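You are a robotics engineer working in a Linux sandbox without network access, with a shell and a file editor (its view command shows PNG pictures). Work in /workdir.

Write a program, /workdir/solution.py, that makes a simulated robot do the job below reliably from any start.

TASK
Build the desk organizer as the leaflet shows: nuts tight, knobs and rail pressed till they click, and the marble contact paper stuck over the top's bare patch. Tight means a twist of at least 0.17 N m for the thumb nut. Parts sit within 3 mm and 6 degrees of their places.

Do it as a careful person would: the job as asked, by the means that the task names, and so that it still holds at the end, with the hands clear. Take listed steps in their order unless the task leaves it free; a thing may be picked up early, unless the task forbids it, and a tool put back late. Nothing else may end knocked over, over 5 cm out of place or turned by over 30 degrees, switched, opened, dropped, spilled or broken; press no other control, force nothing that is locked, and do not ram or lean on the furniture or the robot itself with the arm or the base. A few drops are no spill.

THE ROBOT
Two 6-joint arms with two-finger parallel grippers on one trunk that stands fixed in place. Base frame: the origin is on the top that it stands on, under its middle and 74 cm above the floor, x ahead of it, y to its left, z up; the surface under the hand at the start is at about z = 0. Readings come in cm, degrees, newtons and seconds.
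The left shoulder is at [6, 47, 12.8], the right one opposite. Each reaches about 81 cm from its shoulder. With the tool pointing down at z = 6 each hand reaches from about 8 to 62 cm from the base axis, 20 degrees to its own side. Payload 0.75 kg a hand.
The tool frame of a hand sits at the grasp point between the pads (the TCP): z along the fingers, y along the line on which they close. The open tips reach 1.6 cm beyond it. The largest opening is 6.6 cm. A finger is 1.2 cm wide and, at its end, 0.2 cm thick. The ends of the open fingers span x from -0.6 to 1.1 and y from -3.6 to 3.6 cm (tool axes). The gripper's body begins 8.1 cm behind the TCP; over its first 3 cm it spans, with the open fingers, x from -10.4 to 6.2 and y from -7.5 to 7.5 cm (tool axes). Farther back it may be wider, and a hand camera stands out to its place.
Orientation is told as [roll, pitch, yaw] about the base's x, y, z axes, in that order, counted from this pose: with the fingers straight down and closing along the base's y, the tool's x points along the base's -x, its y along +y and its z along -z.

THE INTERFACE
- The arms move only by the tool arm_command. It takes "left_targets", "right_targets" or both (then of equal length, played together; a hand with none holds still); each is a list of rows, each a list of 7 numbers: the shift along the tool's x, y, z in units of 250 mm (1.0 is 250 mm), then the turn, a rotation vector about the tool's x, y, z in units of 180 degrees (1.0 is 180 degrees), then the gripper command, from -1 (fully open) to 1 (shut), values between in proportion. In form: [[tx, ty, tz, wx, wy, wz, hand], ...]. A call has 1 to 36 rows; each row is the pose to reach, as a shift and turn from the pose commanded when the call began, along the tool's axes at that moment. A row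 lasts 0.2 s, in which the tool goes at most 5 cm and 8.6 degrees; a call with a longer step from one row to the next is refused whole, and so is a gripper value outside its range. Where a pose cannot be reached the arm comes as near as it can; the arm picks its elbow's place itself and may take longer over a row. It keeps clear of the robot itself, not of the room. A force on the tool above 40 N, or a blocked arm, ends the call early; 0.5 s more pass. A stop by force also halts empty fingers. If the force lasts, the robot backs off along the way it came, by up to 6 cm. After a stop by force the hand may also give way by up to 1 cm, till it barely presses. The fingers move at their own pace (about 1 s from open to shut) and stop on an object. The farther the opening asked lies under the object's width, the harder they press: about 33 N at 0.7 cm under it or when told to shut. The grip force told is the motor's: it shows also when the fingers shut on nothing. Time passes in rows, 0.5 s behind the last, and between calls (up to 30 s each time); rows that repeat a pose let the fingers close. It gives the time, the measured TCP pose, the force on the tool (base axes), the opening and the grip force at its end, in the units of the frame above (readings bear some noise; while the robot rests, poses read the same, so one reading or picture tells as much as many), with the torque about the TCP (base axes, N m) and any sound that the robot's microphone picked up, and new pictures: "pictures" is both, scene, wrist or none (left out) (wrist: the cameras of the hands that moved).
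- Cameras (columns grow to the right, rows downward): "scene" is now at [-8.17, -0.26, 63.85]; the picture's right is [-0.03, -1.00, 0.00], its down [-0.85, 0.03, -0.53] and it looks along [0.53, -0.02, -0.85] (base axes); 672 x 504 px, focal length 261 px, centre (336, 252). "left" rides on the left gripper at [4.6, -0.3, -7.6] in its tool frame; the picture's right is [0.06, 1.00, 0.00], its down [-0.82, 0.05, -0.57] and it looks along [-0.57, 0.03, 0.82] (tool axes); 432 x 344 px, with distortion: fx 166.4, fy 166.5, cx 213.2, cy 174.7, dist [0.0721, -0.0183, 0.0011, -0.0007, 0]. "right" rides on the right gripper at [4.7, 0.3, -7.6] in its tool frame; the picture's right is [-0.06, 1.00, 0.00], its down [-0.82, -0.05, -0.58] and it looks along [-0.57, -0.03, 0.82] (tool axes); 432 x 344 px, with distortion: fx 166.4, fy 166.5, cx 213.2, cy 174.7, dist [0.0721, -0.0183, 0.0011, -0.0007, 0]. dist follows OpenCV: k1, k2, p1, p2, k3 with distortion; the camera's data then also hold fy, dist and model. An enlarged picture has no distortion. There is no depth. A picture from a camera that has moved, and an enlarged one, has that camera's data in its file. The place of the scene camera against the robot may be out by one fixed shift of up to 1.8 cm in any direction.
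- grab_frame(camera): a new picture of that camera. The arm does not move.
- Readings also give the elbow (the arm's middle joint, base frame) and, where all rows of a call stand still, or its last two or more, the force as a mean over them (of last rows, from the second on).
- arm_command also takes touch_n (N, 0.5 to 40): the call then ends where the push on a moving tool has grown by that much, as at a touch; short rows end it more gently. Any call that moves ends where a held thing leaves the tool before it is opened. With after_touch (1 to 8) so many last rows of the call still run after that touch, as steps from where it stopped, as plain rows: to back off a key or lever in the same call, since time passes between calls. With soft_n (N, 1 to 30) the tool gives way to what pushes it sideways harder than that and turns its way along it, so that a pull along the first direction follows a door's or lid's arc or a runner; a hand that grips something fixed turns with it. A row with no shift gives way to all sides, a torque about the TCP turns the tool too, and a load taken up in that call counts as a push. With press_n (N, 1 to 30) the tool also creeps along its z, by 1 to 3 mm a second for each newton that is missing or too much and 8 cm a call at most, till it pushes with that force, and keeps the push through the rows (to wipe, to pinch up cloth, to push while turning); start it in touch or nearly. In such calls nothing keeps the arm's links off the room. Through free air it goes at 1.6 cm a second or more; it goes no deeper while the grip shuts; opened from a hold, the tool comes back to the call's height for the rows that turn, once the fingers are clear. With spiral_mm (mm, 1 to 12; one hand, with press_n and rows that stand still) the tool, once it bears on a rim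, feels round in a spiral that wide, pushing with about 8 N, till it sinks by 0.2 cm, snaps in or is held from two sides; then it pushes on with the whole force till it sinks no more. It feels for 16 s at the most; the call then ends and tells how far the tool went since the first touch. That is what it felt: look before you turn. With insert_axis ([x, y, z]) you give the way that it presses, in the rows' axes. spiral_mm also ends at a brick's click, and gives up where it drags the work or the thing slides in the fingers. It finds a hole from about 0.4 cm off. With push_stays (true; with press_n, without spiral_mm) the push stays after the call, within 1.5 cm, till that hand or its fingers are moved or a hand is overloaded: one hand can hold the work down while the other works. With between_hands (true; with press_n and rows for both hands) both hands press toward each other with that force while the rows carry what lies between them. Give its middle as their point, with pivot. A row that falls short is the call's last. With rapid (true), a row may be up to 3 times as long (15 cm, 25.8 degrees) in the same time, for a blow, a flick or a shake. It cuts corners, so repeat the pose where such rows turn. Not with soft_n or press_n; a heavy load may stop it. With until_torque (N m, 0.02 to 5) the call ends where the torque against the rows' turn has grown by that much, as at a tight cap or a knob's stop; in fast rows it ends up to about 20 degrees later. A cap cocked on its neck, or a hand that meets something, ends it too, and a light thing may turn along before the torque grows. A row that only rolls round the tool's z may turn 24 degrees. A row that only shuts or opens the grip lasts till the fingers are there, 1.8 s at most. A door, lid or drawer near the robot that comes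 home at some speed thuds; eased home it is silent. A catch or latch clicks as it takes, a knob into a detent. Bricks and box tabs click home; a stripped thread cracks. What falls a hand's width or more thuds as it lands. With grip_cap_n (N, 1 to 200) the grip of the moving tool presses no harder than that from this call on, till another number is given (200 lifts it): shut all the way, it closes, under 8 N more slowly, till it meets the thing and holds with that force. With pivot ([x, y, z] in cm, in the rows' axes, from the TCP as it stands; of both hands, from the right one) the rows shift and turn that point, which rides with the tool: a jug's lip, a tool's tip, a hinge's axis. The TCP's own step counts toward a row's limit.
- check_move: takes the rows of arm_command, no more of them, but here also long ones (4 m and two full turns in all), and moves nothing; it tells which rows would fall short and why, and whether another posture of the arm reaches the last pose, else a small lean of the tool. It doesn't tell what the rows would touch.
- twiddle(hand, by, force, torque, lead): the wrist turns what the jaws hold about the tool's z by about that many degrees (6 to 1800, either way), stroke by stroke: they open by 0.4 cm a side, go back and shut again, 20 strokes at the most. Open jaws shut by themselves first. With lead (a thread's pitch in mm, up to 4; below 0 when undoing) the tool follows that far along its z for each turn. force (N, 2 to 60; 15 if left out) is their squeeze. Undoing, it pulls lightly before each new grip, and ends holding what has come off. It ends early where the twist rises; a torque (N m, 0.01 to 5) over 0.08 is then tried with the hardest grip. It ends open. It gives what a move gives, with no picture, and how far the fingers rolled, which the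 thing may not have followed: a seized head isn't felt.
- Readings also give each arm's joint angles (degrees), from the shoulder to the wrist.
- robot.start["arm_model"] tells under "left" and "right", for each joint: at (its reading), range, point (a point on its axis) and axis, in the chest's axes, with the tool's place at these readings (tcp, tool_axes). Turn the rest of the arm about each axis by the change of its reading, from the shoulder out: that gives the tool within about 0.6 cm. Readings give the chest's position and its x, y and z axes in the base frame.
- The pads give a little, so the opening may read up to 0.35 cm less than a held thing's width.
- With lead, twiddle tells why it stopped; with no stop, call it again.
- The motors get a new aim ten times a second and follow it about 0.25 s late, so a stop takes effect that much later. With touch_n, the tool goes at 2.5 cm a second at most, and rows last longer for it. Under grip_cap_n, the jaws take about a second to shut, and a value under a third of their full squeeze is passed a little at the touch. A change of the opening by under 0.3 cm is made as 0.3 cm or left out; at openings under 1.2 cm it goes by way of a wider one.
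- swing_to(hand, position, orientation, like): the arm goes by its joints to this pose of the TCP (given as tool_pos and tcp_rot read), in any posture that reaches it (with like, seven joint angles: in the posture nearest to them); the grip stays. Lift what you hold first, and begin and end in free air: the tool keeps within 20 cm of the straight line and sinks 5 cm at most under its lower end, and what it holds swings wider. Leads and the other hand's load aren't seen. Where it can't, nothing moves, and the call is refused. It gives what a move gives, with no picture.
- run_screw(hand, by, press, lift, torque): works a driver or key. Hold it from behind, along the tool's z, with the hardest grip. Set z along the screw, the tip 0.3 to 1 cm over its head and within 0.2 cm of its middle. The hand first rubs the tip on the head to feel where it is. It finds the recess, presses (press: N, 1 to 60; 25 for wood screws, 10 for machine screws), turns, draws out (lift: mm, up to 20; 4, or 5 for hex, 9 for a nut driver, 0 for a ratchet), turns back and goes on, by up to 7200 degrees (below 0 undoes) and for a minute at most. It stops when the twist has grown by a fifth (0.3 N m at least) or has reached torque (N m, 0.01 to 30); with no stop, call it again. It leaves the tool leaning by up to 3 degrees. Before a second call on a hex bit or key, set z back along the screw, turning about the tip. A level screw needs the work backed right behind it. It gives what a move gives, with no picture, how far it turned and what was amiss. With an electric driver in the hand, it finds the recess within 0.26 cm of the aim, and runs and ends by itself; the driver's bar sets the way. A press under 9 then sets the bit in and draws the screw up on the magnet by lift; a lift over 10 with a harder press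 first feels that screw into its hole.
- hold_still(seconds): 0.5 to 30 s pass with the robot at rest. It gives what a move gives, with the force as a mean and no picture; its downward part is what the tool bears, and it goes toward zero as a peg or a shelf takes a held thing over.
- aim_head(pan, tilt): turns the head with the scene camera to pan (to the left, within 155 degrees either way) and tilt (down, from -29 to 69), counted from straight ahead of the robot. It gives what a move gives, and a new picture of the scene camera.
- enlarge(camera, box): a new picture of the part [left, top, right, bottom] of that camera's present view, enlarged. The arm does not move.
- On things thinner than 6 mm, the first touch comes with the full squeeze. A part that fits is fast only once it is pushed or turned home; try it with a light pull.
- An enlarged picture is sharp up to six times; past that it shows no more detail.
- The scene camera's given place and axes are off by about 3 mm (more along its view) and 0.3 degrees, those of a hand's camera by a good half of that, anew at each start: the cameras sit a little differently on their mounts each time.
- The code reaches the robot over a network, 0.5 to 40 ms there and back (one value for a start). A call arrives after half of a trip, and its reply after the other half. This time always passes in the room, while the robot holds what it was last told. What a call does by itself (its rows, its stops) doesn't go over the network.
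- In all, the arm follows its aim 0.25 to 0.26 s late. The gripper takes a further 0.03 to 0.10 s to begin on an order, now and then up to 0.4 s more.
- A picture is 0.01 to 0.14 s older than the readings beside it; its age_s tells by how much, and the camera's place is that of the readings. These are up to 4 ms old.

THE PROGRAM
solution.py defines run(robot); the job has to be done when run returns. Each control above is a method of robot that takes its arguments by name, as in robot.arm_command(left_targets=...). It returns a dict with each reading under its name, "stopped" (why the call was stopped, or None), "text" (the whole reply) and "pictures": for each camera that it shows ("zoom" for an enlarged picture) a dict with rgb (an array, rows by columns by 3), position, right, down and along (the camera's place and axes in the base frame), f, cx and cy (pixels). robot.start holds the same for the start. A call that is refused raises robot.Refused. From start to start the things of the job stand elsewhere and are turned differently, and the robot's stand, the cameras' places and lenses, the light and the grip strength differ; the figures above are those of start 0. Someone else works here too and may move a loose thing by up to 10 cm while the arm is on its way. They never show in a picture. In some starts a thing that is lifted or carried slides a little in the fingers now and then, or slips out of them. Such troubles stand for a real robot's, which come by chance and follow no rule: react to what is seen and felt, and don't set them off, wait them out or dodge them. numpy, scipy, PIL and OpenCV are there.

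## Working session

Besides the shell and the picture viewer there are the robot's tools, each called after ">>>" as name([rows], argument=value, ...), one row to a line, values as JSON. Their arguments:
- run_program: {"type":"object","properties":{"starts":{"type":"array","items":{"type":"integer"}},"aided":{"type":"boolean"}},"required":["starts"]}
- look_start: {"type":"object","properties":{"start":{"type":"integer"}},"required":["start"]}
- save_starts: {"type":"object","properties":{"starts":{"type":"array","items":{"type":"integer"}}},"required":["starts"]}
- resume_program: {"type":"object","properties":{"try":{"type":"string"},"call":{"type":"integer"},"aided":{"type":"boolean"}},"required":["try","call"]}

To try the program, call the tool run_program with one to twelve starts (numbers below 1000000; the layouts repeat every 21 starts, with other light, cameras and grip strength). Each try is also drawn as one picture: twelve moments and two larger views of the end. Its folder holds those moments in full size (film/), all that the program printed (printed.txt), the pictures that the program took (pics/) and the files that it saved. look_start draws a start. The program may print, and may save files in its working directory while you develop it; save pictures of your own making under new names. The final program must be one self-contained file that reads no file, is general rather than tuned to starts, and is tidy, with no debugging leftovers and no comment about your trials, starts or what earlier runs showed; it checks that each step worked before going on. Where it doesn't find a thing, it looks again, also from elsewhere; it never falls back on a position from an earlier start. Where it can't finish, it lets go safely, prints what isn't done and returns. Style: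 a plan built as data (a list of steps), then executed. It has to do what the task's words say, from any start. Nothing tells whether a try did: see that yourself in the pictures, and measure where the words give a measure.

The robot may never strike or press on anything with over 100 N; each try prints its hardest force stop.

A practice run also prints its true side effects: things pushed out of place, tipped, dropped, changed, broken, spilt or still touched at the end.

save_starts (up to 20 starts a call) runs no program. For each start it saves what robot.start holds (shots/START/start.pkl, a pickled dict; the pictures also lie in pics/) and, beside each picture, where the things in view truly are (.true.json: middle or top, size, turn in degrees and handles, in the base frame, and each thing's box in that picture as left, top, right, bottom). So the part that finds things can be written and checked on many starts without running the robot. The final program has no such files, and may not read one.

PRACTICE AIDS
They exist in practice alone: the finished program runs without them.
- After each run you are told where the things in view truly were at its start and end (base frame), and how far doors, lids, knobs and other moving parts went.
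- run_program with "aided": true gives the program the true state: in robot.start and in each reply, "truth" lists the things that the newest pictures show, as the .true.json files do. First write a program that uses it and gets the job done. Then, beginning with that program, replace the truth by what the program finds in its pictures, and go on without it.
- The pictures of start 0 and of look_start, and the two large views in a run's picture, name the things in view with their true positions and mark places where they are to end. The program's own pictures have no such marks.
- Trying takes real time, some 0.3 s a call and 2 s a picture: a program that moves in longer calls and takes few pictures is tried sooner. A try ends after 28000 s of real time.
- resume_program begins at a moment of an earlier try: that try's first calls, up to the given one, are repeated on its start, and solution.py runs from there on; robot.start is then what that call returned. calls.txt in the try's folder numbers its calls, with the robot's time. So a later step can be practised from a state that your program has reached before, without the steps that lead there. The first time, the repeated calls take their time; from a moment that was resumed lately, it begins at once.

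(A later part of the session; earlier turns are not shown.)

```bash
cd /workdir; cat src/e_shop.py
```

```text
from d_arm import *


# ----------------------------------------------------------------------------
# The desk as the program knows it: cameras, calibration, parts, and free ways between them.
# ----------------------------------------------------------------------------

FOUND = 0.62
SPOTS = np.array(list(itertools.product(np.arange(8, 48, 1.5), np.arange(-42, 36, 1.5), [0.0])))
DESK_TOP = (shift(z=-50.35), [200, 200, 50])


def distances(points, places, halves, radii=0.0):
    """For each box, how far the nearest of the points is outside it."""
    places, halves = np.asarray(places), np.asarray(halves)
    over = np.abs(places[:, :3, :3].transpose(0, 2, 1) @ (points.T - places[:, :3, 3:])) - halves[..., None]
    return (norm(np.maximum(over, 0), axis=1) + np.minimum(over.max(axis=1), 0) - radii).min(axis=1)


def on_desk(x):
    return np.array([x[0], x[1], 0, 0, 0, x[2]])


def nudged(T, six):
    """A pose shifted and turned about its own origin, in the desk's axes."""
    return pose(T[:3, 3] + six[:3], rotation(six[3:]) @ T[:3, :3])


class Desk:
    SCENE_SPREAD = np.array([1.1, 1.1, 1.1, 0.3, 0.3, 0.3])

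    def __init__(self, robot):
        self.robot = robot
        self.left, self.right = self.arms = Arm(robot, "left"), Arm(robot, "right")
        self.left.partner, self.right.partner = self.right, self.left
        self.parts = []
        self.fixtures = [(pose(arm.kin.shoulder * [1, 1, 0]), half) for arm in self.arms for half in ([11, 11, 2], [7.5, 7.5, 16])]
        self.fixtures += [(np.eye(4), [6, 6, 4.5]), (np.eye(4), [3.8, 3.8, 11]), beam(8 * EZ - EX, 64 * EZ - 14 * EX, 2.3)]
        self.base = None
        self.scene = robot.start["pictures"]["scene"]
        self.scene_errors = np.zeros(6)
        self.lenses = {arm.name: robot.start["pictures"][arm.name] for arm in self.arms}
        self.greys = {"scene": [], "left": [], "right": []}

    def of_kind(self, *kinds):
        return [part for part in self.parts if part.kind in kinds]

    def loose(self, *kinds):
        return [part for part in self.of_kind(*kinds) if part.seat is None]

    def seated(self, kind, seat):
        """The part of this kind that sits nearest to a seat."""
        return min((part for part in self.of_kind(kind) if part.seat is not None), key=lambda part: gap(part.seat, seat)[0])

    def set_base(self, place):
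        self.base.pose = place
        for part in self.parts:
            if part.seat is not None:
                part.pose = place @ part.seat

    # -- pictures --

    def scene_pose(self, errors=None):
        return nudged(camera_pose(self.scene), self.scene_errors if errors is None else errors)

    def look(self, points, arm=None, border=1.0):
        """An enlarged picture of these points, from a hand's camera or else from the scene camera."""
        name, lens = (arm.name, self.lenses[arm.name]) if arm else ("scene", self.scene)
        camera = arm.tool @ arm.camera_in_hand() if arm else self.scene_pose()
        size = np.array(lens["rgb"].shape[1::-1], float)
        seen = apply(inv(camera), points)
        depth = np.maximum(seen[:, 2:], 2.0)
        low, high = (np.clip([lens["cx"], lens["cy"]] + lens["f"] * (seen[:, :2] + edge) / depth, 0, size)
                     for edge in (-border, border))
        low, high = low.min(axis=0), high.max(axis=0)
        half = size / 2 * max(((high - low) / size).max(), 1 / 7)
        middle = np.clip((low + high) / 2, half, size - half)
        box = np.concatenate([middle - half, middle + half]).round().astype(int).tolist()
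        view = View(self.robot.enlarge(camera=name, box=box)["pictures"]["zoom"], camera)
        self.mask_arms(view, arm)
        self.balance(view, self.greys[name])
        return view

    def overview(self):
        """The desk as the scene camera sees it, put together from six enlarged pictures."""
        width, height = np.array(self.scene["rgb"].shape[1::-1]) // 3
        boxes = [[[int(u), int(v), int(u + width), int(v + height)] for u in width * np.arange(3)]
                 for v in (0.6 * height + height * np.arange(2)).round()]
        tiles = [[self.robot.enlarge(camera="scene", box=box)["pictures"]["zoom"] for box in row] for row in boxes]
        view = View(tiles[0][0] | {"rgb": np.vstack([np.hstack([tile["rgb"] for tile in row]) for row in tiles])}, self.scene_pose())
        self.mask_arms(view, None)
        self.balance(view, self.greys["scene"])
        return view

    def balance(self, view, greys):
        """Takes the colour of the bare desk, in the first pictures of a camera, for white."""
        if len(greys) < 7:
            spots = SPOTS[~behind_boxes(SPOTS, view.pose[:3, 3], self.blocks(margin=1))]
            pixels = view.project(spots)[view.holds(view.project(spots), 3)]
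            if len(pixels) > 40:
                grey = np.median(sample(view.rgb, pixels), axis=0) + 1
                greys.append(grey / grey[1])
        view.white = np.float32(np.median(greys or [np.ones(3)], axis=0))

    def mask_arms(self, view, owner):
        view.masked = np.zeros(view.rgb.shape[:2], np.uint8)
        for arm in self.arms:
            levels = FINGER[:4 if arm is owner else None, 0]
            pieces = [apply(arm.tool, finger_points(arm.width, side, levels)) for side in (-1, 1)]
            if arm is not owner:
                boxes = arm.boxes()
                pieces += [apply(place, CORNERS * half) for place, half in boxes[:4] + boxes[6:]]
            for piece in pieces:
                seen = apply(inv(view.pose), piece)
                if seen[:, 2].min() > 1:
                    cv2.fillConvexPoly(view.masked, cv2.convexHull(view.pixels(seen).astype(np.int32)), 1)
        view.masked = cv2.dilate(view.masked, np.ones((7, 7), np.uint8))

    def blocks(self, *but, margin=0.1):
        return [box for part in self.parts if part not in but for box in part.shape.blocks(part.pose, margin)]

    def freedom(self, part, doubt, first, rides):
        """A part's pose as a function of the fitted numbers, their spread, and the spans over which to try them."""
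        own, holder, before, base = slice(first, first + 6), self.holder(part), part.pose, self.base.pose
        swing = min(np.degrees(1.3 * doubt / np.ptp(part.shape.rows[:, 0], axis=0).max()), 25)
        if holder:
            pad, swing = holder.tool @ pose(PAD), max(swing, 7 * doubt)
            rest = inv(pad) @ before
            return (lambda x: pad @ twist(x[own]) @ rest, [doubt / 2, 0.05, doubt / 2, 0.7, swing, 0.7],
                    {first: doubt, first + 2: doubt, first + 4: swing})
        loose = [doubt / 2, *[min(5 * doubt, 3)] * 2] if part.seat is not None else [0.05, 1, 1] if part.kind in PANELS else [0.02] * 3
        return (lambda x: nudged(base, rides * x[:6]) @ inv(base) @ nudged(before, x[own]),
                [doubt, doubt, *loose, 0.01 if part.kind in ROUND else swing],
                {first: doubt, first + 1: doubt} | ({} if part.kind in ROUND else {first + 5: swing}))

    def measure(self, views, doubts):
        """Corrects the poses of parts (part: by how many cm it may be out). Tells whether all of them were found."""
        RECORD(self, views, doubts)
        roofs = [top for top in self.of_kind("top") if top.seat is not None and self.base in doubts and top not in doubts]
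        doubts = dict.fromkeys([self.base] * (self.base in doubts) + roofs, 0.06) | doubts
        places, spans, groups, spread = {}, {}, {}, []
        for k, (part, doubt) in enumerate(doubts.items()):
            rides = part.seat is not None and self.base in doubts
            places[part], own_spread, spans[part] = self.freedom(part, doubt, 6 * k, rides)
            spread += own_spread
            groups[part] = [Sighting(view, part.shape, places[part], lambda x, n=n, view=view: view.pose @ twist(x[n:n + 6]),
                                     self.blocks(part), COLOURS.get(part.kind),
                                     [*range(6 * rides), *range(6 * k, 6 * k + 6), *range(n, n + 6)])
                            for n, view in zip(itertools.count(6 * len(doubts), 6), views)]
        for view in views:
            spread += [0.01] * 3 + [0.03] * 3 if view is views[0] else [0.07] * 3 + [0.15] * 3
        sightings, x = sum(groups.values(), []), np.zeros(len(spread))
        for roof in roofs:
            groups[roof] = groups[self.base] = groups[roof] + groups[self.base]
        for part, doubt in doubts.items():
            if doubt > 0.3:
                x = scan(groups[part], x, spans[part], doubt)
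        x, _ = fit(sightings, spread, (0.4, 0.2, 0.1), x)
        SHOW(sightings, x)
        found = [part for part in doubts if support(groups[part]) > FOUND]
        for k, part in enumerate(doubts):
            note('  measure', part.kind, support(groups[part]), [s.count for s in groups[part]], x[6 * k:6 * k + 6])
        for part in found:
            self.put(part, places[part](x))
        return len(found) == len(doubts)

    def holder(self, part):
        return next((arm for arm in self.arms if arm.held is part), None)

    def put(self, part, place):
        """Notes that a part is at this pose."""
        part.pose = place
        if self.holder(part):
            part.grasp = inv(self.holder(part).tool) @ place
        elif part is self.base:
            self.set_base(place)
        elif part.seat is not None:
            part.seat = inv(self.base.pose) @ place

    # -- calibration --

    def camera_for(self, numbers, arm, q):
        if arm is None:
            return self.scene_pose(numbers[34:40])
        errors = numbers[:17] if arm is self.left else numbers[17:34]
        return arm.camera_in_hand(errors) if q is None else arm.tool_at(q, errors) @ arm.camera_in_hand(errors)

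    def adjust(self, records, base):
        """Fits the errors of both arms and all cameras to what the cameras saw of the base and the fingers."""
        spread = np.concatenate([Arm.SPREAD, Arm.SPREAD, self.SCENE_SPREAD, [3, 3, 3]])
        numbers = np.concatenate([self.left.errors, self.right.errors, self.scene_errors,
                                  (self.base.pose - base)[:2, 3], [wrap(yaw_of(self.base.pose) - yaw_of(base))]])

        def miss(record, numbers):
            arm, q, seen, weight = record
            place = np.eye(4) if arm and q is None else nudged(base, on_desk(numbers[40:]))
            return weight @ twist_of(inv(place @ seen) @ self.camera_for(numbers, arm, q))

        for round_ in range(3):
            information, pull = np.diag(spread ** -2.0), -numbers / spread ** 2
            for record in records:
                now, jacobian = miss(record, numbers), np.zeros((6, len(numbers)))
                own = {self.left: range(17), self.right: range(17, 34), None: range(34, 40)}[record[0]]
                for k in [*own, 40, 41, 42]:
                    jacobian[:, k] = (miss(record, numbers + 1e-2 * np.eye(len(numbers))[k]) - now) / 1e-2
                trust = 1 / (1 + now @ now / 12) if round_ or record is not records[-1] else 1
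                information += trust * jacobian.T @ jacobian
                pull -= trust * jacobian.T @ now
            numbers = numbers + np.linalg.solve(information, pull)
        self.left.errors, self.right.errors, self.scene_errors = numbers[:17], numbers[17:34], numbers[34:40]
        for arm in self.arms:
            arm.tool = arm.tool_at(arm.q)
        self.set_base(nudged(base, on_desk(numbers[40:])))
        return [float(norm(miss(record, numbers))) for record in records]

    def locate_camera(self, view, shape, place, spread, reach, blocks=()):
        """The camera's pose against a shape that it sees, a weight for errors in it, and the fit's support."""
        sighting = Sighting(view, shape, lambda x: place, lambda x: view.pose @ twist(x), list(blocks))
        swivel = np.degrees(reach / norm((place - view.pose)[:3, 3]))
        sighting.colour = green if shape is self.base.shape else None
        x = scan([sighting], np.zeros(6), {3: swivel, 4: swivel, 5: swivel}, reach)
        sighting.colour = None
        x, information = fit([sighting], spread, np.geomspace(reach / 2, 0.05, 6), x)
        floor = np.diag(np.square([0.02, 0.02, 0.02, 0.06, 0.06, 0.1]))
        weight = np.linalg.cholesky(np.linalg.inv(np.linalg.inv(information + 1e-3 * np.eye(6)) + floor)).T
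        return inv(place) @ view.pose @ twist(x), weight, sighting.support

    def viewpoints(self, arm):
        """Postures from which the hand's camera sees the base, as unlike each other as can be."""
        found = []
        for heading, tilt, spin, distance in itertools.product(range(0, 360, 45), (12, 32, 50), (0, 90, 180, 270), (13, 20)):
            T = turn(EZ, heading) @ turn(EY, tilt) @ turn(EZ, spin) @ TOOL_DOWN
            T = pose(apply(self.base.pose, [0, 0, DECK]), T) @ shift(-1, 0, -distance)
            found += [q for q in arm.postures(T, 12) if 25 < q[4] and abs(q[3]) < 60 and abs(q[5]) < 110
                      and T[2, 3] > 11 and self.room(arm, [q]) > 3.5]
        scale = np.array([2, 1.5, 1, 1.5, 1.2, 0.5])
        chosen = [min(found, key=lambda q: norm((q - arm.q) * scale))]
        while len(chosen) < 6:
            chosen.append(max(found, key=lambda q: min(norm((q - c) * scale) for c in chosen)))
        tour = chosen[:1]
        for _ in range(5):
            tour.append(min((c for c in chosen if not any(c is t for t in tour)), key=lambda c: np.abs(c - tour[-1]).max()))
        return tour

    def calibrate(self):
        base, shape = self.base.pose, self.base.shape
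        before = self.scene_pose()
        view = self.look(self.base.corners())
        records = [(None, None, *self.locate_camera(view, shape, base, [3] * 6, 2.0, self.blocks(self.base))[:2])]
        for arm in self.arms:
            for q in self.viewpoints(arm):
                self.travel(arm, q, rest=2)
                known = sum(record[0] is arm for record in records)
                if known == 0:
                    view = self.look(apply(arm.tool, FINGERS.rows[:, 0]), arm, 0.3)
                    view.pose, view.masked = arm.camera_in_hand(), None
                    records.append((arm, None, *self.locate_camera(view, FINGERS, np.eye(4), Arm.SPREAD[11:], 0.4)[:2]))
                view = self.look(self.base.corners(), arm, 1.5)
                seen, weight, support = self.locate_camera(view, shape, self.base.pose, [1.5] * 3 + [5] * 3,
                                                           3.5 if known < 4 else 1.5, self.blocks(self.base))
                if support > 0.7:
                    records.append((arm, arm.q, seen, weight))
                    misses = self.adjust(records, base)
                    note('cal', arm.name, round(support, 2), np.round(misses, 1))
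            self.travel(arm, Arm.REST)
        for part in self.parts:
            if part is not self.base:
                eye, ray = self.scene_pose()[:3, 3], (self.scene_pose() @ inv(before))[:3, :3] @ (part.pose - before)[:3, 3]
                part.pose = pose(eye + ray * (part.pose[2, 3] - eye[2]) / ray[2], part.pose)
        note('errors', self.left.errors, self.right.errors, self.scene_errors)

    def watch(self, arm, points, side, clear=3.0):
        """Brings a hand's camera to where it sees these points, if it can be from along the line side."""
        middle = points.mean(axis=0)
        distance = np.clip(2 * norm(points - middle, axis=1).max(), 23, 28)
        blocks = arm.partner.boxes() + self.blocks(arm.partner.held, margin=-0.1)
        options = []
        for heading, rise in itertools.product(range(0, 360, 20), (25, 40, 55)):
            outward = (turn(EZ, heading) @ turn(EY, -rise))[:3, 0]
            cost = 4 * behind_boxes(points, middle + distance * outward, blocks).mean() - 3 * abs(outward @ side)
            for flip, far in itertools.product((1, -1), (1.0, 1.3)):
                camera = frame(middle + far * distance * outward, -outward, flip * np.cross(outward, EZ))
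                T = camera @ turn(EY, 12) @ pose(-arm.mount[:3, 3])
                options += [(cost + far + abs(q[3]) / 90 + (q[4] < 15), q) for q in arm.postures(T, 8)]
        for _, q in sorted(options, key=lambda option: option[0])[:60]:
            if self.room(arm, [q], OPEN) > clear:
                self.travel(arm, q, OPEN, rest=1)
                return True
        return False

    # -- free ways --

    def clearances(self, arm, path, opening=None, load=None, but=(), partner=True):
        """How near the hand, its load and the forearm come to each part along a path of joint angles; None is the rest."""
        local, radii = hand_points(arm.width if opening is None else opening)
        if load is not None:
            local, radii = np.concatenate([local, load]), np.append(radii, np.zeros(len(load)))
        radii = np.append(radii, [3.8] * 12)
        spans = [4] * 12 + [12, 8 if load is None else 4 + norm(load, axis=1).max()]
        rows = [(None, *box) for box in [DESK_TOP] + self.fixtures + (arm.partner.boxes() if partner else [])]
        rows += [(part, *box) for part in self.parts if part is not arm.held and part not in but
                 and (part.kind != "paper" or part.seat is None)
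                 for box in part.shape.blocks(part.pose, 0.0)]
        owners, places, halves = (np.array(column) for column in zip(*rows))
        least = np.full(len(rows), 5.0)
        for q in path:
            points, spine = arm.body(q, local)
            near = distances(spine, places, halves, spans) < least
            least[near] = np.minimum(least[near], distances(points, places[near], halves[near], radii))
        return {owners[k]: least[k] for k in np.argsort(-least)}

    def room(self, arm, path, opening=None, load=None):
        return min(self.clearances(arm, path, opening, load).values())

    def travel(self, arm, q, opening=None, rest=0):
        """Takes the arm to a posture by its joints, over whatever is in between."""
        arm.exit = None
        if not arm.aim_known:
            with contextlib.suppress(self.robot.Refused):
                arm.swing(arm.q)
        if opening is not None:
            arm.opening = opening
        widest = max(arm.width, arm.opening)
        load = arm.held.bulk(arm.held.grasp) if arm.held else None
        start = arm.goal
        count = int(max(np.abs(q - start).max() / 6, gap(arm.tool, arm.tool_at(q))[0] / 2.5)) + 1
        shares = np.linspace(0, 1, count + 1)[:, None]
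        straight = start + shares * (q - start)
        ends = [min(self.room(arm, [end], widest, load), 3.0) - 0.3 for end in (start, q)]
        places = np.array([arm.tool_at(p)[:3, 3] for p in straight])
        wanted = np.minimum(2.7, np.minimum(ends[0] + 0.2 * norm(places - places[0], axis=1),
                                            ends[1] + 0.2 * norm(places - places[-1], axis=1)))
        steps = np.abs(np.arange(count + 1) - np.arange(count + 1)[:, None])
        raises, rooms, tried = np.zeros(count + 1), np.zeros(count + 1), np.full(count + 1, -1.0)
        while (raises != tried).any():
            for k in np.flatnonzero(raises != tried):
                rooms[k], tried[k] = self.room(arm, [straight[k] - raises[k] * np.eye(6)[1]], widest, load), raises[k]
            raises = (raises + 3 * (rooms < wanted) - 2.5 * np.maximum(steps - 1, 0)).max(axis=1)
            if raises.max() > 45:
                raise Trouble(f"the {arm.name} arm finds no free way")
        path = straight - raises[:, None] * np.eye(6)[1]
        rooms = np.concatenate([ends[:1], rooms, ends[1:]])
        arm.play([*path, q], np.interp(np.minimum(rooms[1:], rooms[:-1]), [1.5, 4.5], [8, 24]), rest)
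        if np.abs(arm.q - q).max() > 6:
            note('posture missed', arm.q, q)
            arm.swing(q)


def SHOW(*_):
    pass


RECORD = SHOW


def note(*words):
    print(*(np.round(w, 2) if isinstance(w, (np.ndarray, float)) else w for w in words))
```

```bash
cd /workdir; cat src/f_plan.py src/g_skills.py
```

```text
from e_shop import *


# ----------------------------------------------------------------------------
# Ways to hold each part, and the choice among them.
# ----------------------------------------------------------------------------

@dataclass(eq=False)
class Hold:
    """The tool's pose in a part's frame, the part's width there, and how far the fingers open for it."""
    tool: np.ndarray
    width: float
    opening: float
    cost: float


def fan(point, inward, closing, width, play, leans, cost=0.0):
    """Holds with the pads at a point of a part, leaning about the line on which they close."""
    return [Hold(frame(point, rotation(lean * closing) @ inward, side * closing) @ pose(-PAD), width,
                 min(width + play, OPEN), cost + (lean / 45) ** 2) for lean in leans for side in (-1, 1)]


def spins(count):
    return [turn(EZ, 360 * k / count) for k in range(count)]


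def touches(point, way, leans):
    """Shut fingers with their tips on a point of a part, which they are to push along way."""
    holds = []
    for lean, spin, roll in itertools.product(leans, spins(12), spins(4)):
        T = frame(point, way, np.roll(way, 1)) @ spin @ turn(EY, lean) @ roll
        reach = 0.45 * abs(way @ T[:3, 0]) + 0.2 * abs(way @ T[:3, 1])
        holds.append(Hold(pose(-reach * way) @ T @ pose(-TIP), 0.0, 0.0, (lean / 45) ** 2))
    return holds


LEANS = range(-60, 61, 15)
BASE_DROOP = 2.6
WALL_LEAN = 18
NUT_HOLD = Hold(frame([0, 0, 2.2], -EZ, EY), 2.5, 3.8, 0.0)
HOLDS = {
    "base": fan([MIDDLE + STUD_X, 0, 2.8], -EZ, EX, 0.6, 2.0, [0]),
    "upright": [h for x in (-2.5, 0, 2.5) for h in fan([x, 0, 1.5], -EZ, EY, 0.8, 1.4, LEANS, 0.5 * abs(x))],
    "back": [h for x in (-4, 0, 4) for h in fan([x, 0, 1.8], -EZ, EY, 0.4, 0.9, LEANS, 0.1 * abs(x))],
    "top": [h for x in (-4, 0, 4) for h in fan([x, 4.6, 0], -EY, EZ, 0.8, 0.8, LEANS, 0.1 * abs(x))],
    "nut": [NUT_HOLD] + fan([0, 0, 1.55], -EZ, EY, 2.5, 1.5, (15, 30, 45, 60), 0.5),
    "paper": [Hold(shift(6.3, 0, 0.15) @ turn(EY, -bend) @ flat_pose(0.8, -2.8, yaw) @ h.tool, 0.1, 1.4 + bend / 28,
                   ((yaw - 70) / 45) ** 2)
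              for bend in (25, 35) for yaw in (45, 60, 75, 90, 105) for h in fan([0, 0, 0], EY, EZ, 0, 0, [0])],
    "rail": [h for x in (-4, 0, 4) for h in fan([x, 0, 3.8], -EZ, EY, 0.6, 1.6, LEANS, 0.2 * abs(x))]
    + [h for x in (-4, 0, 4) for k in (-1, 1) for lean in LEANS
       for h in fan([x, k * (0.8 * np.cos(np.radians(lean)) + 0.5 * np.sin(np.radians(abs(lean))) - 0.35), 3.8],
                    -k * EY, EZ, 0.6, 1.6, [lean], 1 + 0.2 * abs(x))],
    "drawer": fan([0, 0, 4.2], -EZ, EY, 4.7, 1.8, LEANS) + fan([0, 1.3, 4.4], -EY, EZ, 0.9, 1.2, range(-45, 46, 15))
    + [h for x in (-3.3, 3.3) for h in fan([x, 0.8, 1.0], -EY, EX, 0.4, 1.4, (20, 30, 40), 1.5)],
    "knob": fan([0, 0, 2.15], -EZ, EY, 1.8, 1.5, (0, 15, 30, 45, 55)),
    "tall cup": fan([0, 0, 7.6], -EZ, EY, 4.4, 1.2, range(0, 61, 15)),
    "short cup": fan([0, 0, 3.3], -EZ, EY, 4.4, 1.2, range(0, 61, 15)),
}
ALIKE = {kind: spins(24 if kind in ROUND else 2 if kind in ("upright", "back", "rail") else 1) for kind in SHAPES}
UP = [shift(z=1.5), shift(z=3.5)]


def page(angle):
    """The paper turned up about its far edge."""
    return turn_about(PAPER_EDGE, EX, -angle)


# The hand peels the paper off its block by one end, and draws it onto the top from beyond the other end.
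PEEL = [shift(-2, 0, 3.5), shift(-7.5, 0, 13), shift(-7.5, 0, 19)]
TRAIL = [page(15) @ shift(x, 0, z) @ turn_about(6.3 * EX, EY, flatter)
         for x, z, flatter in ((0, 0, 0), (-4, 2, 0), (-9, 5, 8), (-14, 8, 15), (-18, 9.5, 20), (-18, 17, 25))]
EXITS = {"base": [shift(z=3), shift(z=7)], "paper": PEEL}
# Where, counted from its seat, a part is let go, and the moves by which it comes there.
ENTRIES = {
    **dict.fromkeys(("upright", "back"), (spins(1), [shift(z=2) @ turn_about(-2.8 * EZ, EX, -WALL_LEAN), shift(z=3.5)])),
    "top": ([shift(z=1.2) @ turn(EX, 11)], UP),
    "paper": ([shift(-0.1 - steeper / 100, 0, 1.8) @ turn_about(6.3 * EX, EY, -steeper) for steeper in (0, 12, 24)], TRAIL),
    "drawer": ([shift(0, 0.15, out) for out in (4.0, 4.5, 6.2)], [shift(z=3.5), shift(z=7.5)]),
}


@dataclass(eq=False)
class Site:
    """Poses in which a part may be taken or left, the best first, and the moves by which it goes from there."""
    places: list
    way: list = field(default_factory=lambda: UP)
    holds: list = None
    beside: bool = False


def take_site(part):
    return Site([part.pose], [part.pose @ move @ inv(part.pose) for move in EXITS.get(part.kind, ())] or UP)


def seat_site(kind, place):
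    offsets, way = ENTRIES.get(kind, (spins(1), UP))
    return Site([place @ offset for offset in offsets], [place @ move @ inv(place) for move in way],
                HOLDS[kind][:1 if kind == "nut" else None])


@dataclass(eq=False)
class Stop:
    """An arm with a part at the place where it takes or leaves it, and the loose parts that are in its way."""
    arm: Arm
    hold: Hold
    place: np.ndarray
    spin: np.ndarray
    way: list
    q: np.ndarray
    cost: float
    blockers: list = None
    path: list = None

    @property
    def tool(self):
        return self.place @ self.hold.tool

    def shadow(self):
        """Boxes over the part of the desk that the arm comes close to."""
        points = np.concatenate([self.arm.body(q, hand_points(OPEN)[0])[0] for q in self.path])
        cells = np.unique((points[points[:, 2] < 15, :2] / 4).round(), axis=0)
        return [(shift(*cell), np.array([5.0, 5.0, 40.0])) for cell in 4 * cells]


def strain(arm, q):
    """How awkward a posture is: near a limit, stretched out, with a straight or twisted wrist."""
    return (max(1 - arm.kin.slack(q) / 25, 0) + max(2.5 - q[2] / 20, 0) + max(2.5 - abs(q[4]) / 10, 0)
            + (q[3] / 130) ** 2 + (q[5] / 250) ** 2 + 0.5 * (q[4] < 0))


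def best_stop(desk, arm, part, hold, site, limit):
    """The easiest way for an arm to have a part in this hold at a site, or None if all cost more than limit."""
    stops = [Stop(arm, hold, place @ spin, spin, site.way, q, strain(arm, q) + rank / len(site.places))
             for rank, place in enumerate(site.places) for spin in (ALIKE[part.kind] if hold.width else spins(1))
             for q in arm.postures(place @ spin @ hold.tool) if q[4] > 0 or part.kind != "paper"]
    best = None
    for stop in sorted(stops, key=lambda stop: stop.cost):
        if stop.cost >= limit:
            break
        path = stop.path = [stop.q]
        for T in [stop.tool @ shift(z=-3)] + [move @ stop.tool for move in stop.way]:
            path.append(None if path[-1] is None else arm.solve(T, path[-1], 100 if part.kind == "paper" else 60))
        if path[-1] is None:
            continue
        stop.cost += 5 * ramp(min(q[2] for q in path), 36, 22) ** 2
        rooms = {}
        load = part.bulk(inv(hold.tool)) if part.seat is None and gap(stop.place, part.pose)[0] > 0.1 else None
        for piece in (path[:1], path[1:]):
            found = list(desk.clearances(arm, piece, hold.opening, None, [part], site.beside).items())
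            if load is not None:
                fixed = [other for other in desk.parts if other is part or other.seat is not None or other.kind not in SMALL]
                found += [(other, room - 1) for other, room in desk.clearances(arm, piece, hold.opening, load, fixed, False).items() if other]
            for other, room in found:
                rooms[other] = min(room, rooms.get(other, room))
            stop.blockers = [other for other, room in rooms.items() if room < 0.1]
            if not set(stop.blockers) <= set(desk.loose(*SMALL)):
                break
        else:
            stop.cost += 2 * ramp(min(room for room in rooms.values() if room >= 0.1), 0.9, 0.1) + 4 * len(stop.blockers)
            if stop.cost < limit:
                best, limit = stop, stop.cost - 0.15
    return best


def all_stops(desk, part, site, arms, leeway):
    """The best stop for each arm and hold, as far as it comes within leeway of the very best."""
    stops, limit = [], 18.0
    for hold, arm in itertools.product(sorted(site.holds or HOLDS[part.kind], key=lambda hold: hold.cost), arms):
        stop = hold.cost < limit and best_stop(desk, arm, part, hold, site, limit - hold.cost)
        if stop:
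            stop.cost += hold.cost
            stops.append(stop)
            limit = min(limit, stop.cost + leeway)
    return sorted(stops, key=lambda stop: stop.cost)


def free_spots(desk, part, near, count, avoid=()):
    """Sites on the bare desk where a part can be put down, those first that are nearest to all the points near."""
    spots = SPOTS + EZ
    places, halves = (np.array(column) for column in zip(*desk.blocks(part), *desk.fixtures, *avoid))
    rooms = np.array([distances(spot[None], places, halves).min() for spot in spots]) - np.ptp(BULK[part.kind], axis=0).min() / 2
    costs = np.max([norm(spots[:, :2] - point[:2], axis=1) for point in near], axis=0) + 10 * ramp(rooms, 8, 1)
    turns = [spin @ stance for stance in STANCES.get(part.kind, spins(1)) for spin in spins(1 if part.kind in ROUND else 18)]
    sites, open_ = [], rooms > 2.3
    while open_.any() and len(sites) < count:
        spot = spots[np.argmin(np.where(open_, costs, np.inf))]
        free = [T for T in shift(*spot[:2]) @ turns if distances(part.bulk(T), places, halves).min() > 2.0]
        sites += [Site(free)] if free else []
        open_ &= norm(spots - spot, axis=1) > (4 + len(sites) / 3 if free else 2)
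    return sites


def direct_leg(desk, part, takes, end):
    """The cost of the best way from one of the takes straight to the end, and its two stops."""
    best = (25.0, None, None)
    for take in takes:
        leave = take.hold in end.holds and best_stop(desk, take.arm, part, take.hold, end, best[0] - take.cost - 0.15)
        if leave:
            best = (take.cost + leave.cost, take, leave)
    return best


def best_leg(desk, part, end):
    """The cost of taking a part to the end, the first two stops of that route, and whether they are all."""
    takes = all_stops(desk, part, take_site(part), desk.arms, 9.0)
    best = (*direct_leg(desk, part, takes, end), True)
    leaves = all_stops(desk, part, end, desk.arms, 2.5) if best[0] > 4 and part.kind in (*SMALL, "base") else []
    for take, leave in sorted(itertools.product(takes, leaves), key=lambda pair: pair[0].cost + pair[1].cost)[:12]:
        cost = take.cost + leave.cost + 3.0
        if cost + 1.0 < best[0]:
            near = [stop.arm.kin.shoulder * [1, 0.25, 0] + 8 * EX for stop in (take, leave)]
            for spot in free_spots(desk, part, near, 7):
                down = best_stop(desk, take.arm, part, take.hold, spot, min(best[0] - cost - 0.5, 4))
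                again = down and best_stop(desk, leave.arm, part, leave.hold, spot, min(best[0] - cost - 0.5, 4))
                for place in spot.places if again else ():
                    again = best_stop(desk, leave.arm, part, leave.hold, Site([place]), min(best[0] - cost - 0.3, 4))
                    down = again and best_stop(desk, take.arm, part, take.hold, Site([place]), min(best[0] - cost - again.cost, 4))
                    if down:
                        best = (cost + down.cost + again.cost, take, down, False)
    return best
from f_plan import *


# ----------------------------------------------------------------------------
# Taking parts up, carrying them, and lining them up with their seats.
# ----------------------------------------------------------------------------

def approach(desk, stop, T, opening=None):
    """Travels to a pose in free air next to a stop; the hand returns there if anything goes wrong."""
    path = stop.arm.follow([T], stop.q)
    if path is None:
        raise Trouble(f"the {stop.arm.name} arm does not reach that far")
    desk.travel(stop.arm, path[-1], opening, rest=1)
    stop.arm.exit = T


def retire(desk, arm):
    if np.abs(arm.q - Arm.REST).max() > 5:
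        desk.travel(arm, Arm.REST)


def pick(desk, part, stop):
    arm, hold = stop.arm, stop.hold
    desk.put(part, stop.place)
    retire(desk, arm.partner)
    approach(desk, stop, stop.tool @ shift(z=-8 if part is desk.base else -3.5), min(hold.opening + 1.5, OPEN))
    if not desk.measure([desk.look(part.corners(), eye, 1.5) for eye in (arm, None)], {part: 1.0}):
        raise Trouble(f"the {part.kind} is not where it was")
    T = part.pose @ hold.tool
    arm.opening = hold.opening
    arm.move(T @ shift(z=-3), T, speed=6)
    arm.settle(T, PAD, tolerance(T[:3, 2], 0.08, 0.15, 0.7), 2)
    width = arm.grip(0.0)
    note('  gripped', part.kind, width, twist_of(inv(T) @ arm.tool))
    if abs(width - hold.width + 0.1) > 0.3:
        arm.grip(hold.opening)
        raise Trouble(f"the fingers missed the {part.kind}")
    part.grasp = twist(twist_of(inv(arm.tool) @ T) * [1, 0, 1, 0, 1, 0]) @ inv(hold.tool)
    if part is desk.base:
        part.grasp = turn_about(PAD, EX, -BASE_DROOP * hold.tool[1, 0]) @ part.grasp
    part.seat, arm.held, arm.hold, arm.exit = None, part, hold, stop.way[-1] @ T
    arm.move(*(move @ T for move in stop.way), speed=6)


def let_go(arm):
    arm.held = arm.exit = None
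    arm.grip(arm.hold.opening)
    arm.back_off(8 if arm.hold in HOLDS["base"] else 3)


def set_down(desk, part, stop):
    arm = stop.arm
    approach(desk, stop, lifted(stop.tool, 7 if part is desk.base else 4))
    if not desk.measure([desk.look(part.corners(), eye, 1.5) for eye in (arm, None)], {part: 1.3}):
        raise Trouble(f"the {part.kind} is not in the hand")
    T = stop.place @ inv(part.grasp)
    arm.settle(lifted(T, 2), PAD, tolerance(EZ, 0.5, 0.5, 2), 2)
    arm.settle(lifted(T, 0.3), PAD, tolerance(EZ, 0.2, 0.1, 0.7), 3)
    arm.nudge(PAD, [-0.45 * EZ], tolerance(EZ, 0.03, 0.1, 0.7))
    let_go(arm)
    desk.put(part, stop.place)


def work_space(place):
    """The box round the base, at this pose, that is to stay free of loose parts."""
    return place @ shift(y=-6), np.array([17.0, 15.0, 30.0])


def park(desk, part, avoid):
    """Puts a part, held or not, on a free spot outside these boxes."""
    arm = desk.holder(part)
    takes = [] if arm else [take for take in all_stops(desk, part, take_site(part), desk.arms, 4) if not take.blockers]
    for spot, take in itertools.product(free_spots(desk, part, [part.pose[:3, 3]], 20, avoid), takes[:10] or [None]):
        down = (take or arm) and best_stop(desk, take.arm if take else arm, part, (take or arm).hold, spot, 5.0)
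        if down and not down.blockers:
            note('park', part.kind, part.pose[:2, 3], down.place[:2, 3])
            if take:
                pick(desk, part, take)
            return set_down(desk, part, down)
    raise Trouble(f"the {part.kind} cannot be put out of the way")


def fetch(desk, kind, site):
    """Gets a loose part of this kind into a hold in which it can be left at the site. Gives the part and that stop."""
    avoid = [work_space(site.places[0] if kind == "base" else desk.base.pose)]
    for arm in desk.arms:
        if arm.held:
            fits = arm.held.kind == kind and arm.hold in site.holds
            leave = fits and best_stop(desk, arm, arm.held, arm.hold, site, 9.0)
            if leave and not leave.blockers:
                return arm.held, leave
            park(desk, arm.held, avoid)
    for _ in range(8):
        legs = [(*best_leg(desk, part, site), part) for part in desk.loose(kind)]
        cost, take, leave, direct, part = min(legs, key=lambda leg: leg[0], default=[None] * 5)
        if take is None:
            raise Trouble(f"no {kind} is in sight and within reach")
        note('leg', kind, direct, take.arm.name, cost, take.hold.cost, take.q, leave.q, [p.kind for p in take.blockers + leave.blockers])
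        if take.blockers or leave.blockers:
            park(desk, (take.blockers + leave.blockers)[0], avoid + take.shadow() + leave.shadow())
            continue
        pick(desk, part, take)
        if direct:
            return part, leave
        set_down(desk, part, leave)
    raise Trouble(f"the {kind} cannot be brought into a good hold")


def reach_for(desk, part, holds, way=(), arms=None, lead=np.eye(4)):
    """Brings an empty hand next to the easiest of these holds on a seated part, and gives that stop."""
    stops = all_stops(desk, part, Site([part.pose], list(way), holds, beside=bool(arms)), arms or desk.arms, 0.0)
    if not stops:
        raise Trouble(f"the {part.kind} is out of reach")
    stop = stops[0]
    note('reach', part.kind, stop.arm.name, stop.cost, stop.q, [p.kind for p in stop.blockers])
    if not arms:
        for blocker in stop.blockers:
            park(desk, blocker, [work_space(desk.base.pose), *stop.shadow()])
        retire(desk, stop.arm.partner)
    approach(desk, stop, lead @ stop.tool @ shift(z=-3), stop.hold.opening)
    return stop


def press(arm, point, way, forces):
    """Pushes harder and harder till a snap is heard. Tells whether it was."""
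    arm.heard = ""
    for force in forces:
        reply = arm.push(point, force * way)
        note('  press', force, arm.tool[:3, 3], reply[arm.name + '_contact_force'], arm.heard)
        if "snap" in arm.heard or "click" in arm.heard:
            return True
    return False


def check_seat(desk, part, place, most=0.28):
    """Raises Trouble unless the part, as it was last seen, is at this pose."""
    distance, tilt = gap(place, part.pose)[0], angle_between(place[:3, 2], part.pose[:3, 2])
    note('  sits', part.kind, twist_of(inv(place) @ part.pose))
    if distance > most or tilt > 5.5:
        raise Trouble(f"the {part.kind} sits {10 * distance:.0f} mm and {tilt:.0f} degrees off its place")


class Fitting:
    """A part that is fetched and held before its seat on a host. Offsets count in the seat's axes."""

    def __init__(self, desk, kind, host, seat):
        site = seat_site(kind, host.pose @ seat)
        self.part, self.stop = fetch(desk, kind, site)
        self.desk, self.host, self.arm, self.seat = desk, host, self.stop.arm, seat @ self.stop.spin
        self.helper, self.eyes = self.arm.partner, [self.arm, None]
        retire(desk, self.helper)
        approach(desk, self.stop, site.way[-1] @ self.stop.tool)

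    @property
    def place(self):
        return self.host.pose @ self.seat

    def tool(self, offset=np.eye(4)):
        return self.place @ offset @ inv(self.part.grasp)

    def offset(self, point=(0, 0, 0)):
        return apply(inv(self.place) @ self.part.pose, point) - point

    def watch(self, points, side):
        """Lets the other hand look on as well, if it can."""
        self.focus = apply(self.place, points)
        if self.desk.watch(self.helper, self.focus, side):
            self.eyes[1] = self.helper

    def look(self, doubt=0.3, border=3.5):
        views = [self.desk.look(self.focus, eye, border) for eye in self.eyes]
        for doubt in (doubt, 1.0, 2.0):
            hosts = {self.host: 0.5 * doubt} if self.host.kind == "drawer" else {}
            if self.desk.measure(views, {self.desk.base: 0.5 * doubt, **hosts, self.part: doubt}):
                return note('  seen', twist_of(inv(self.place) @ self.part.pose))
        raise Trouble(f"the {self.part.kind} or its seat is not to be seen")

    def line_up(self, offset, across, angle=0.6, point=(0, 0, 0)):
        T = self.tool(offset)
        if gap(T, self.arm.tool)[0] > 0.35:
            self.arm.move(T, speed=5)
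        self.arm.settle(T, apply(self.part.grasp, point), tolerance(self.place[:3, 2], across, 0.1, angle))
        note('  lined', twist_of(inv(self.place @ offset) @ self.part.pose))

    def hover(self, height, across=0.035, angle=0.6, border=3.5):
        """Holds the part that high over its seat, lined up by eye."""
        self.arm.move(self.tool(shift(z=height + 0.8)), rest=1)
        self.watch(self.part.corners(shift(z=height)), self.place[:3, 0] if self.part.kind == "rail" else self.arm.tool[:3, 1])
        for doubt in (1.3, 0.3):
            self.look(doubt, border)
            self.line_up(shift(z=height), across, angle)

    def feel_in(self, rim, depth, wiggle=0.0):
        """Lowers the part along its z onto the rim of its hole and circles there till it has sunk by depth."""
        axes, tip = self.place[:3, :3], self.part.grasp[:3, 3]
        weights = tolerance(axes[:, 2], 0.03, 0.1, 0.3 if wiggle else 2.0)
        self.arm.nudge(tip, [axes[:, 2] * (rim - 0.5 - self.offset()[2])], weights)
        for radius in (0.2, 0.3, 0.4, 0.5):
            note('  feel', self.offset())
            if self.offset()[2] < rim - depth:
                break
            home = -self.offset() * [1, 1, 0] - 0.1 * EZ
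            angles = np.radians(np.arange(0, 361, 45))
            circle = [np.append(axes @ (home + radius * np.array([np.cos(a), np.sin(a), 0])),
                                wiggle * np.sin(2 * a) * axes[:, 2]) for a in angles]
            self.arm.nudge(tip, circle + [axes @ home], weights)
        note('  felt', self.offset())
        if self.offset()[2] > rim - depth:
            raise Trouble(f"the {self.part.kind} did not find its way in")

    def release(self, offset=np.eye(4)):
        """Notes that the part now rests on the organizer, this far from its seat."""
        self.arm.held = None
        self.part.seat = inv(self.desk.base.pose) @ self.place @ offset
        self.desk.set_base(self.desk.base.pose)

    def let_go(self, offset=np.eye(4)):
        self.release(offset)
        let_go(self.arm)
```

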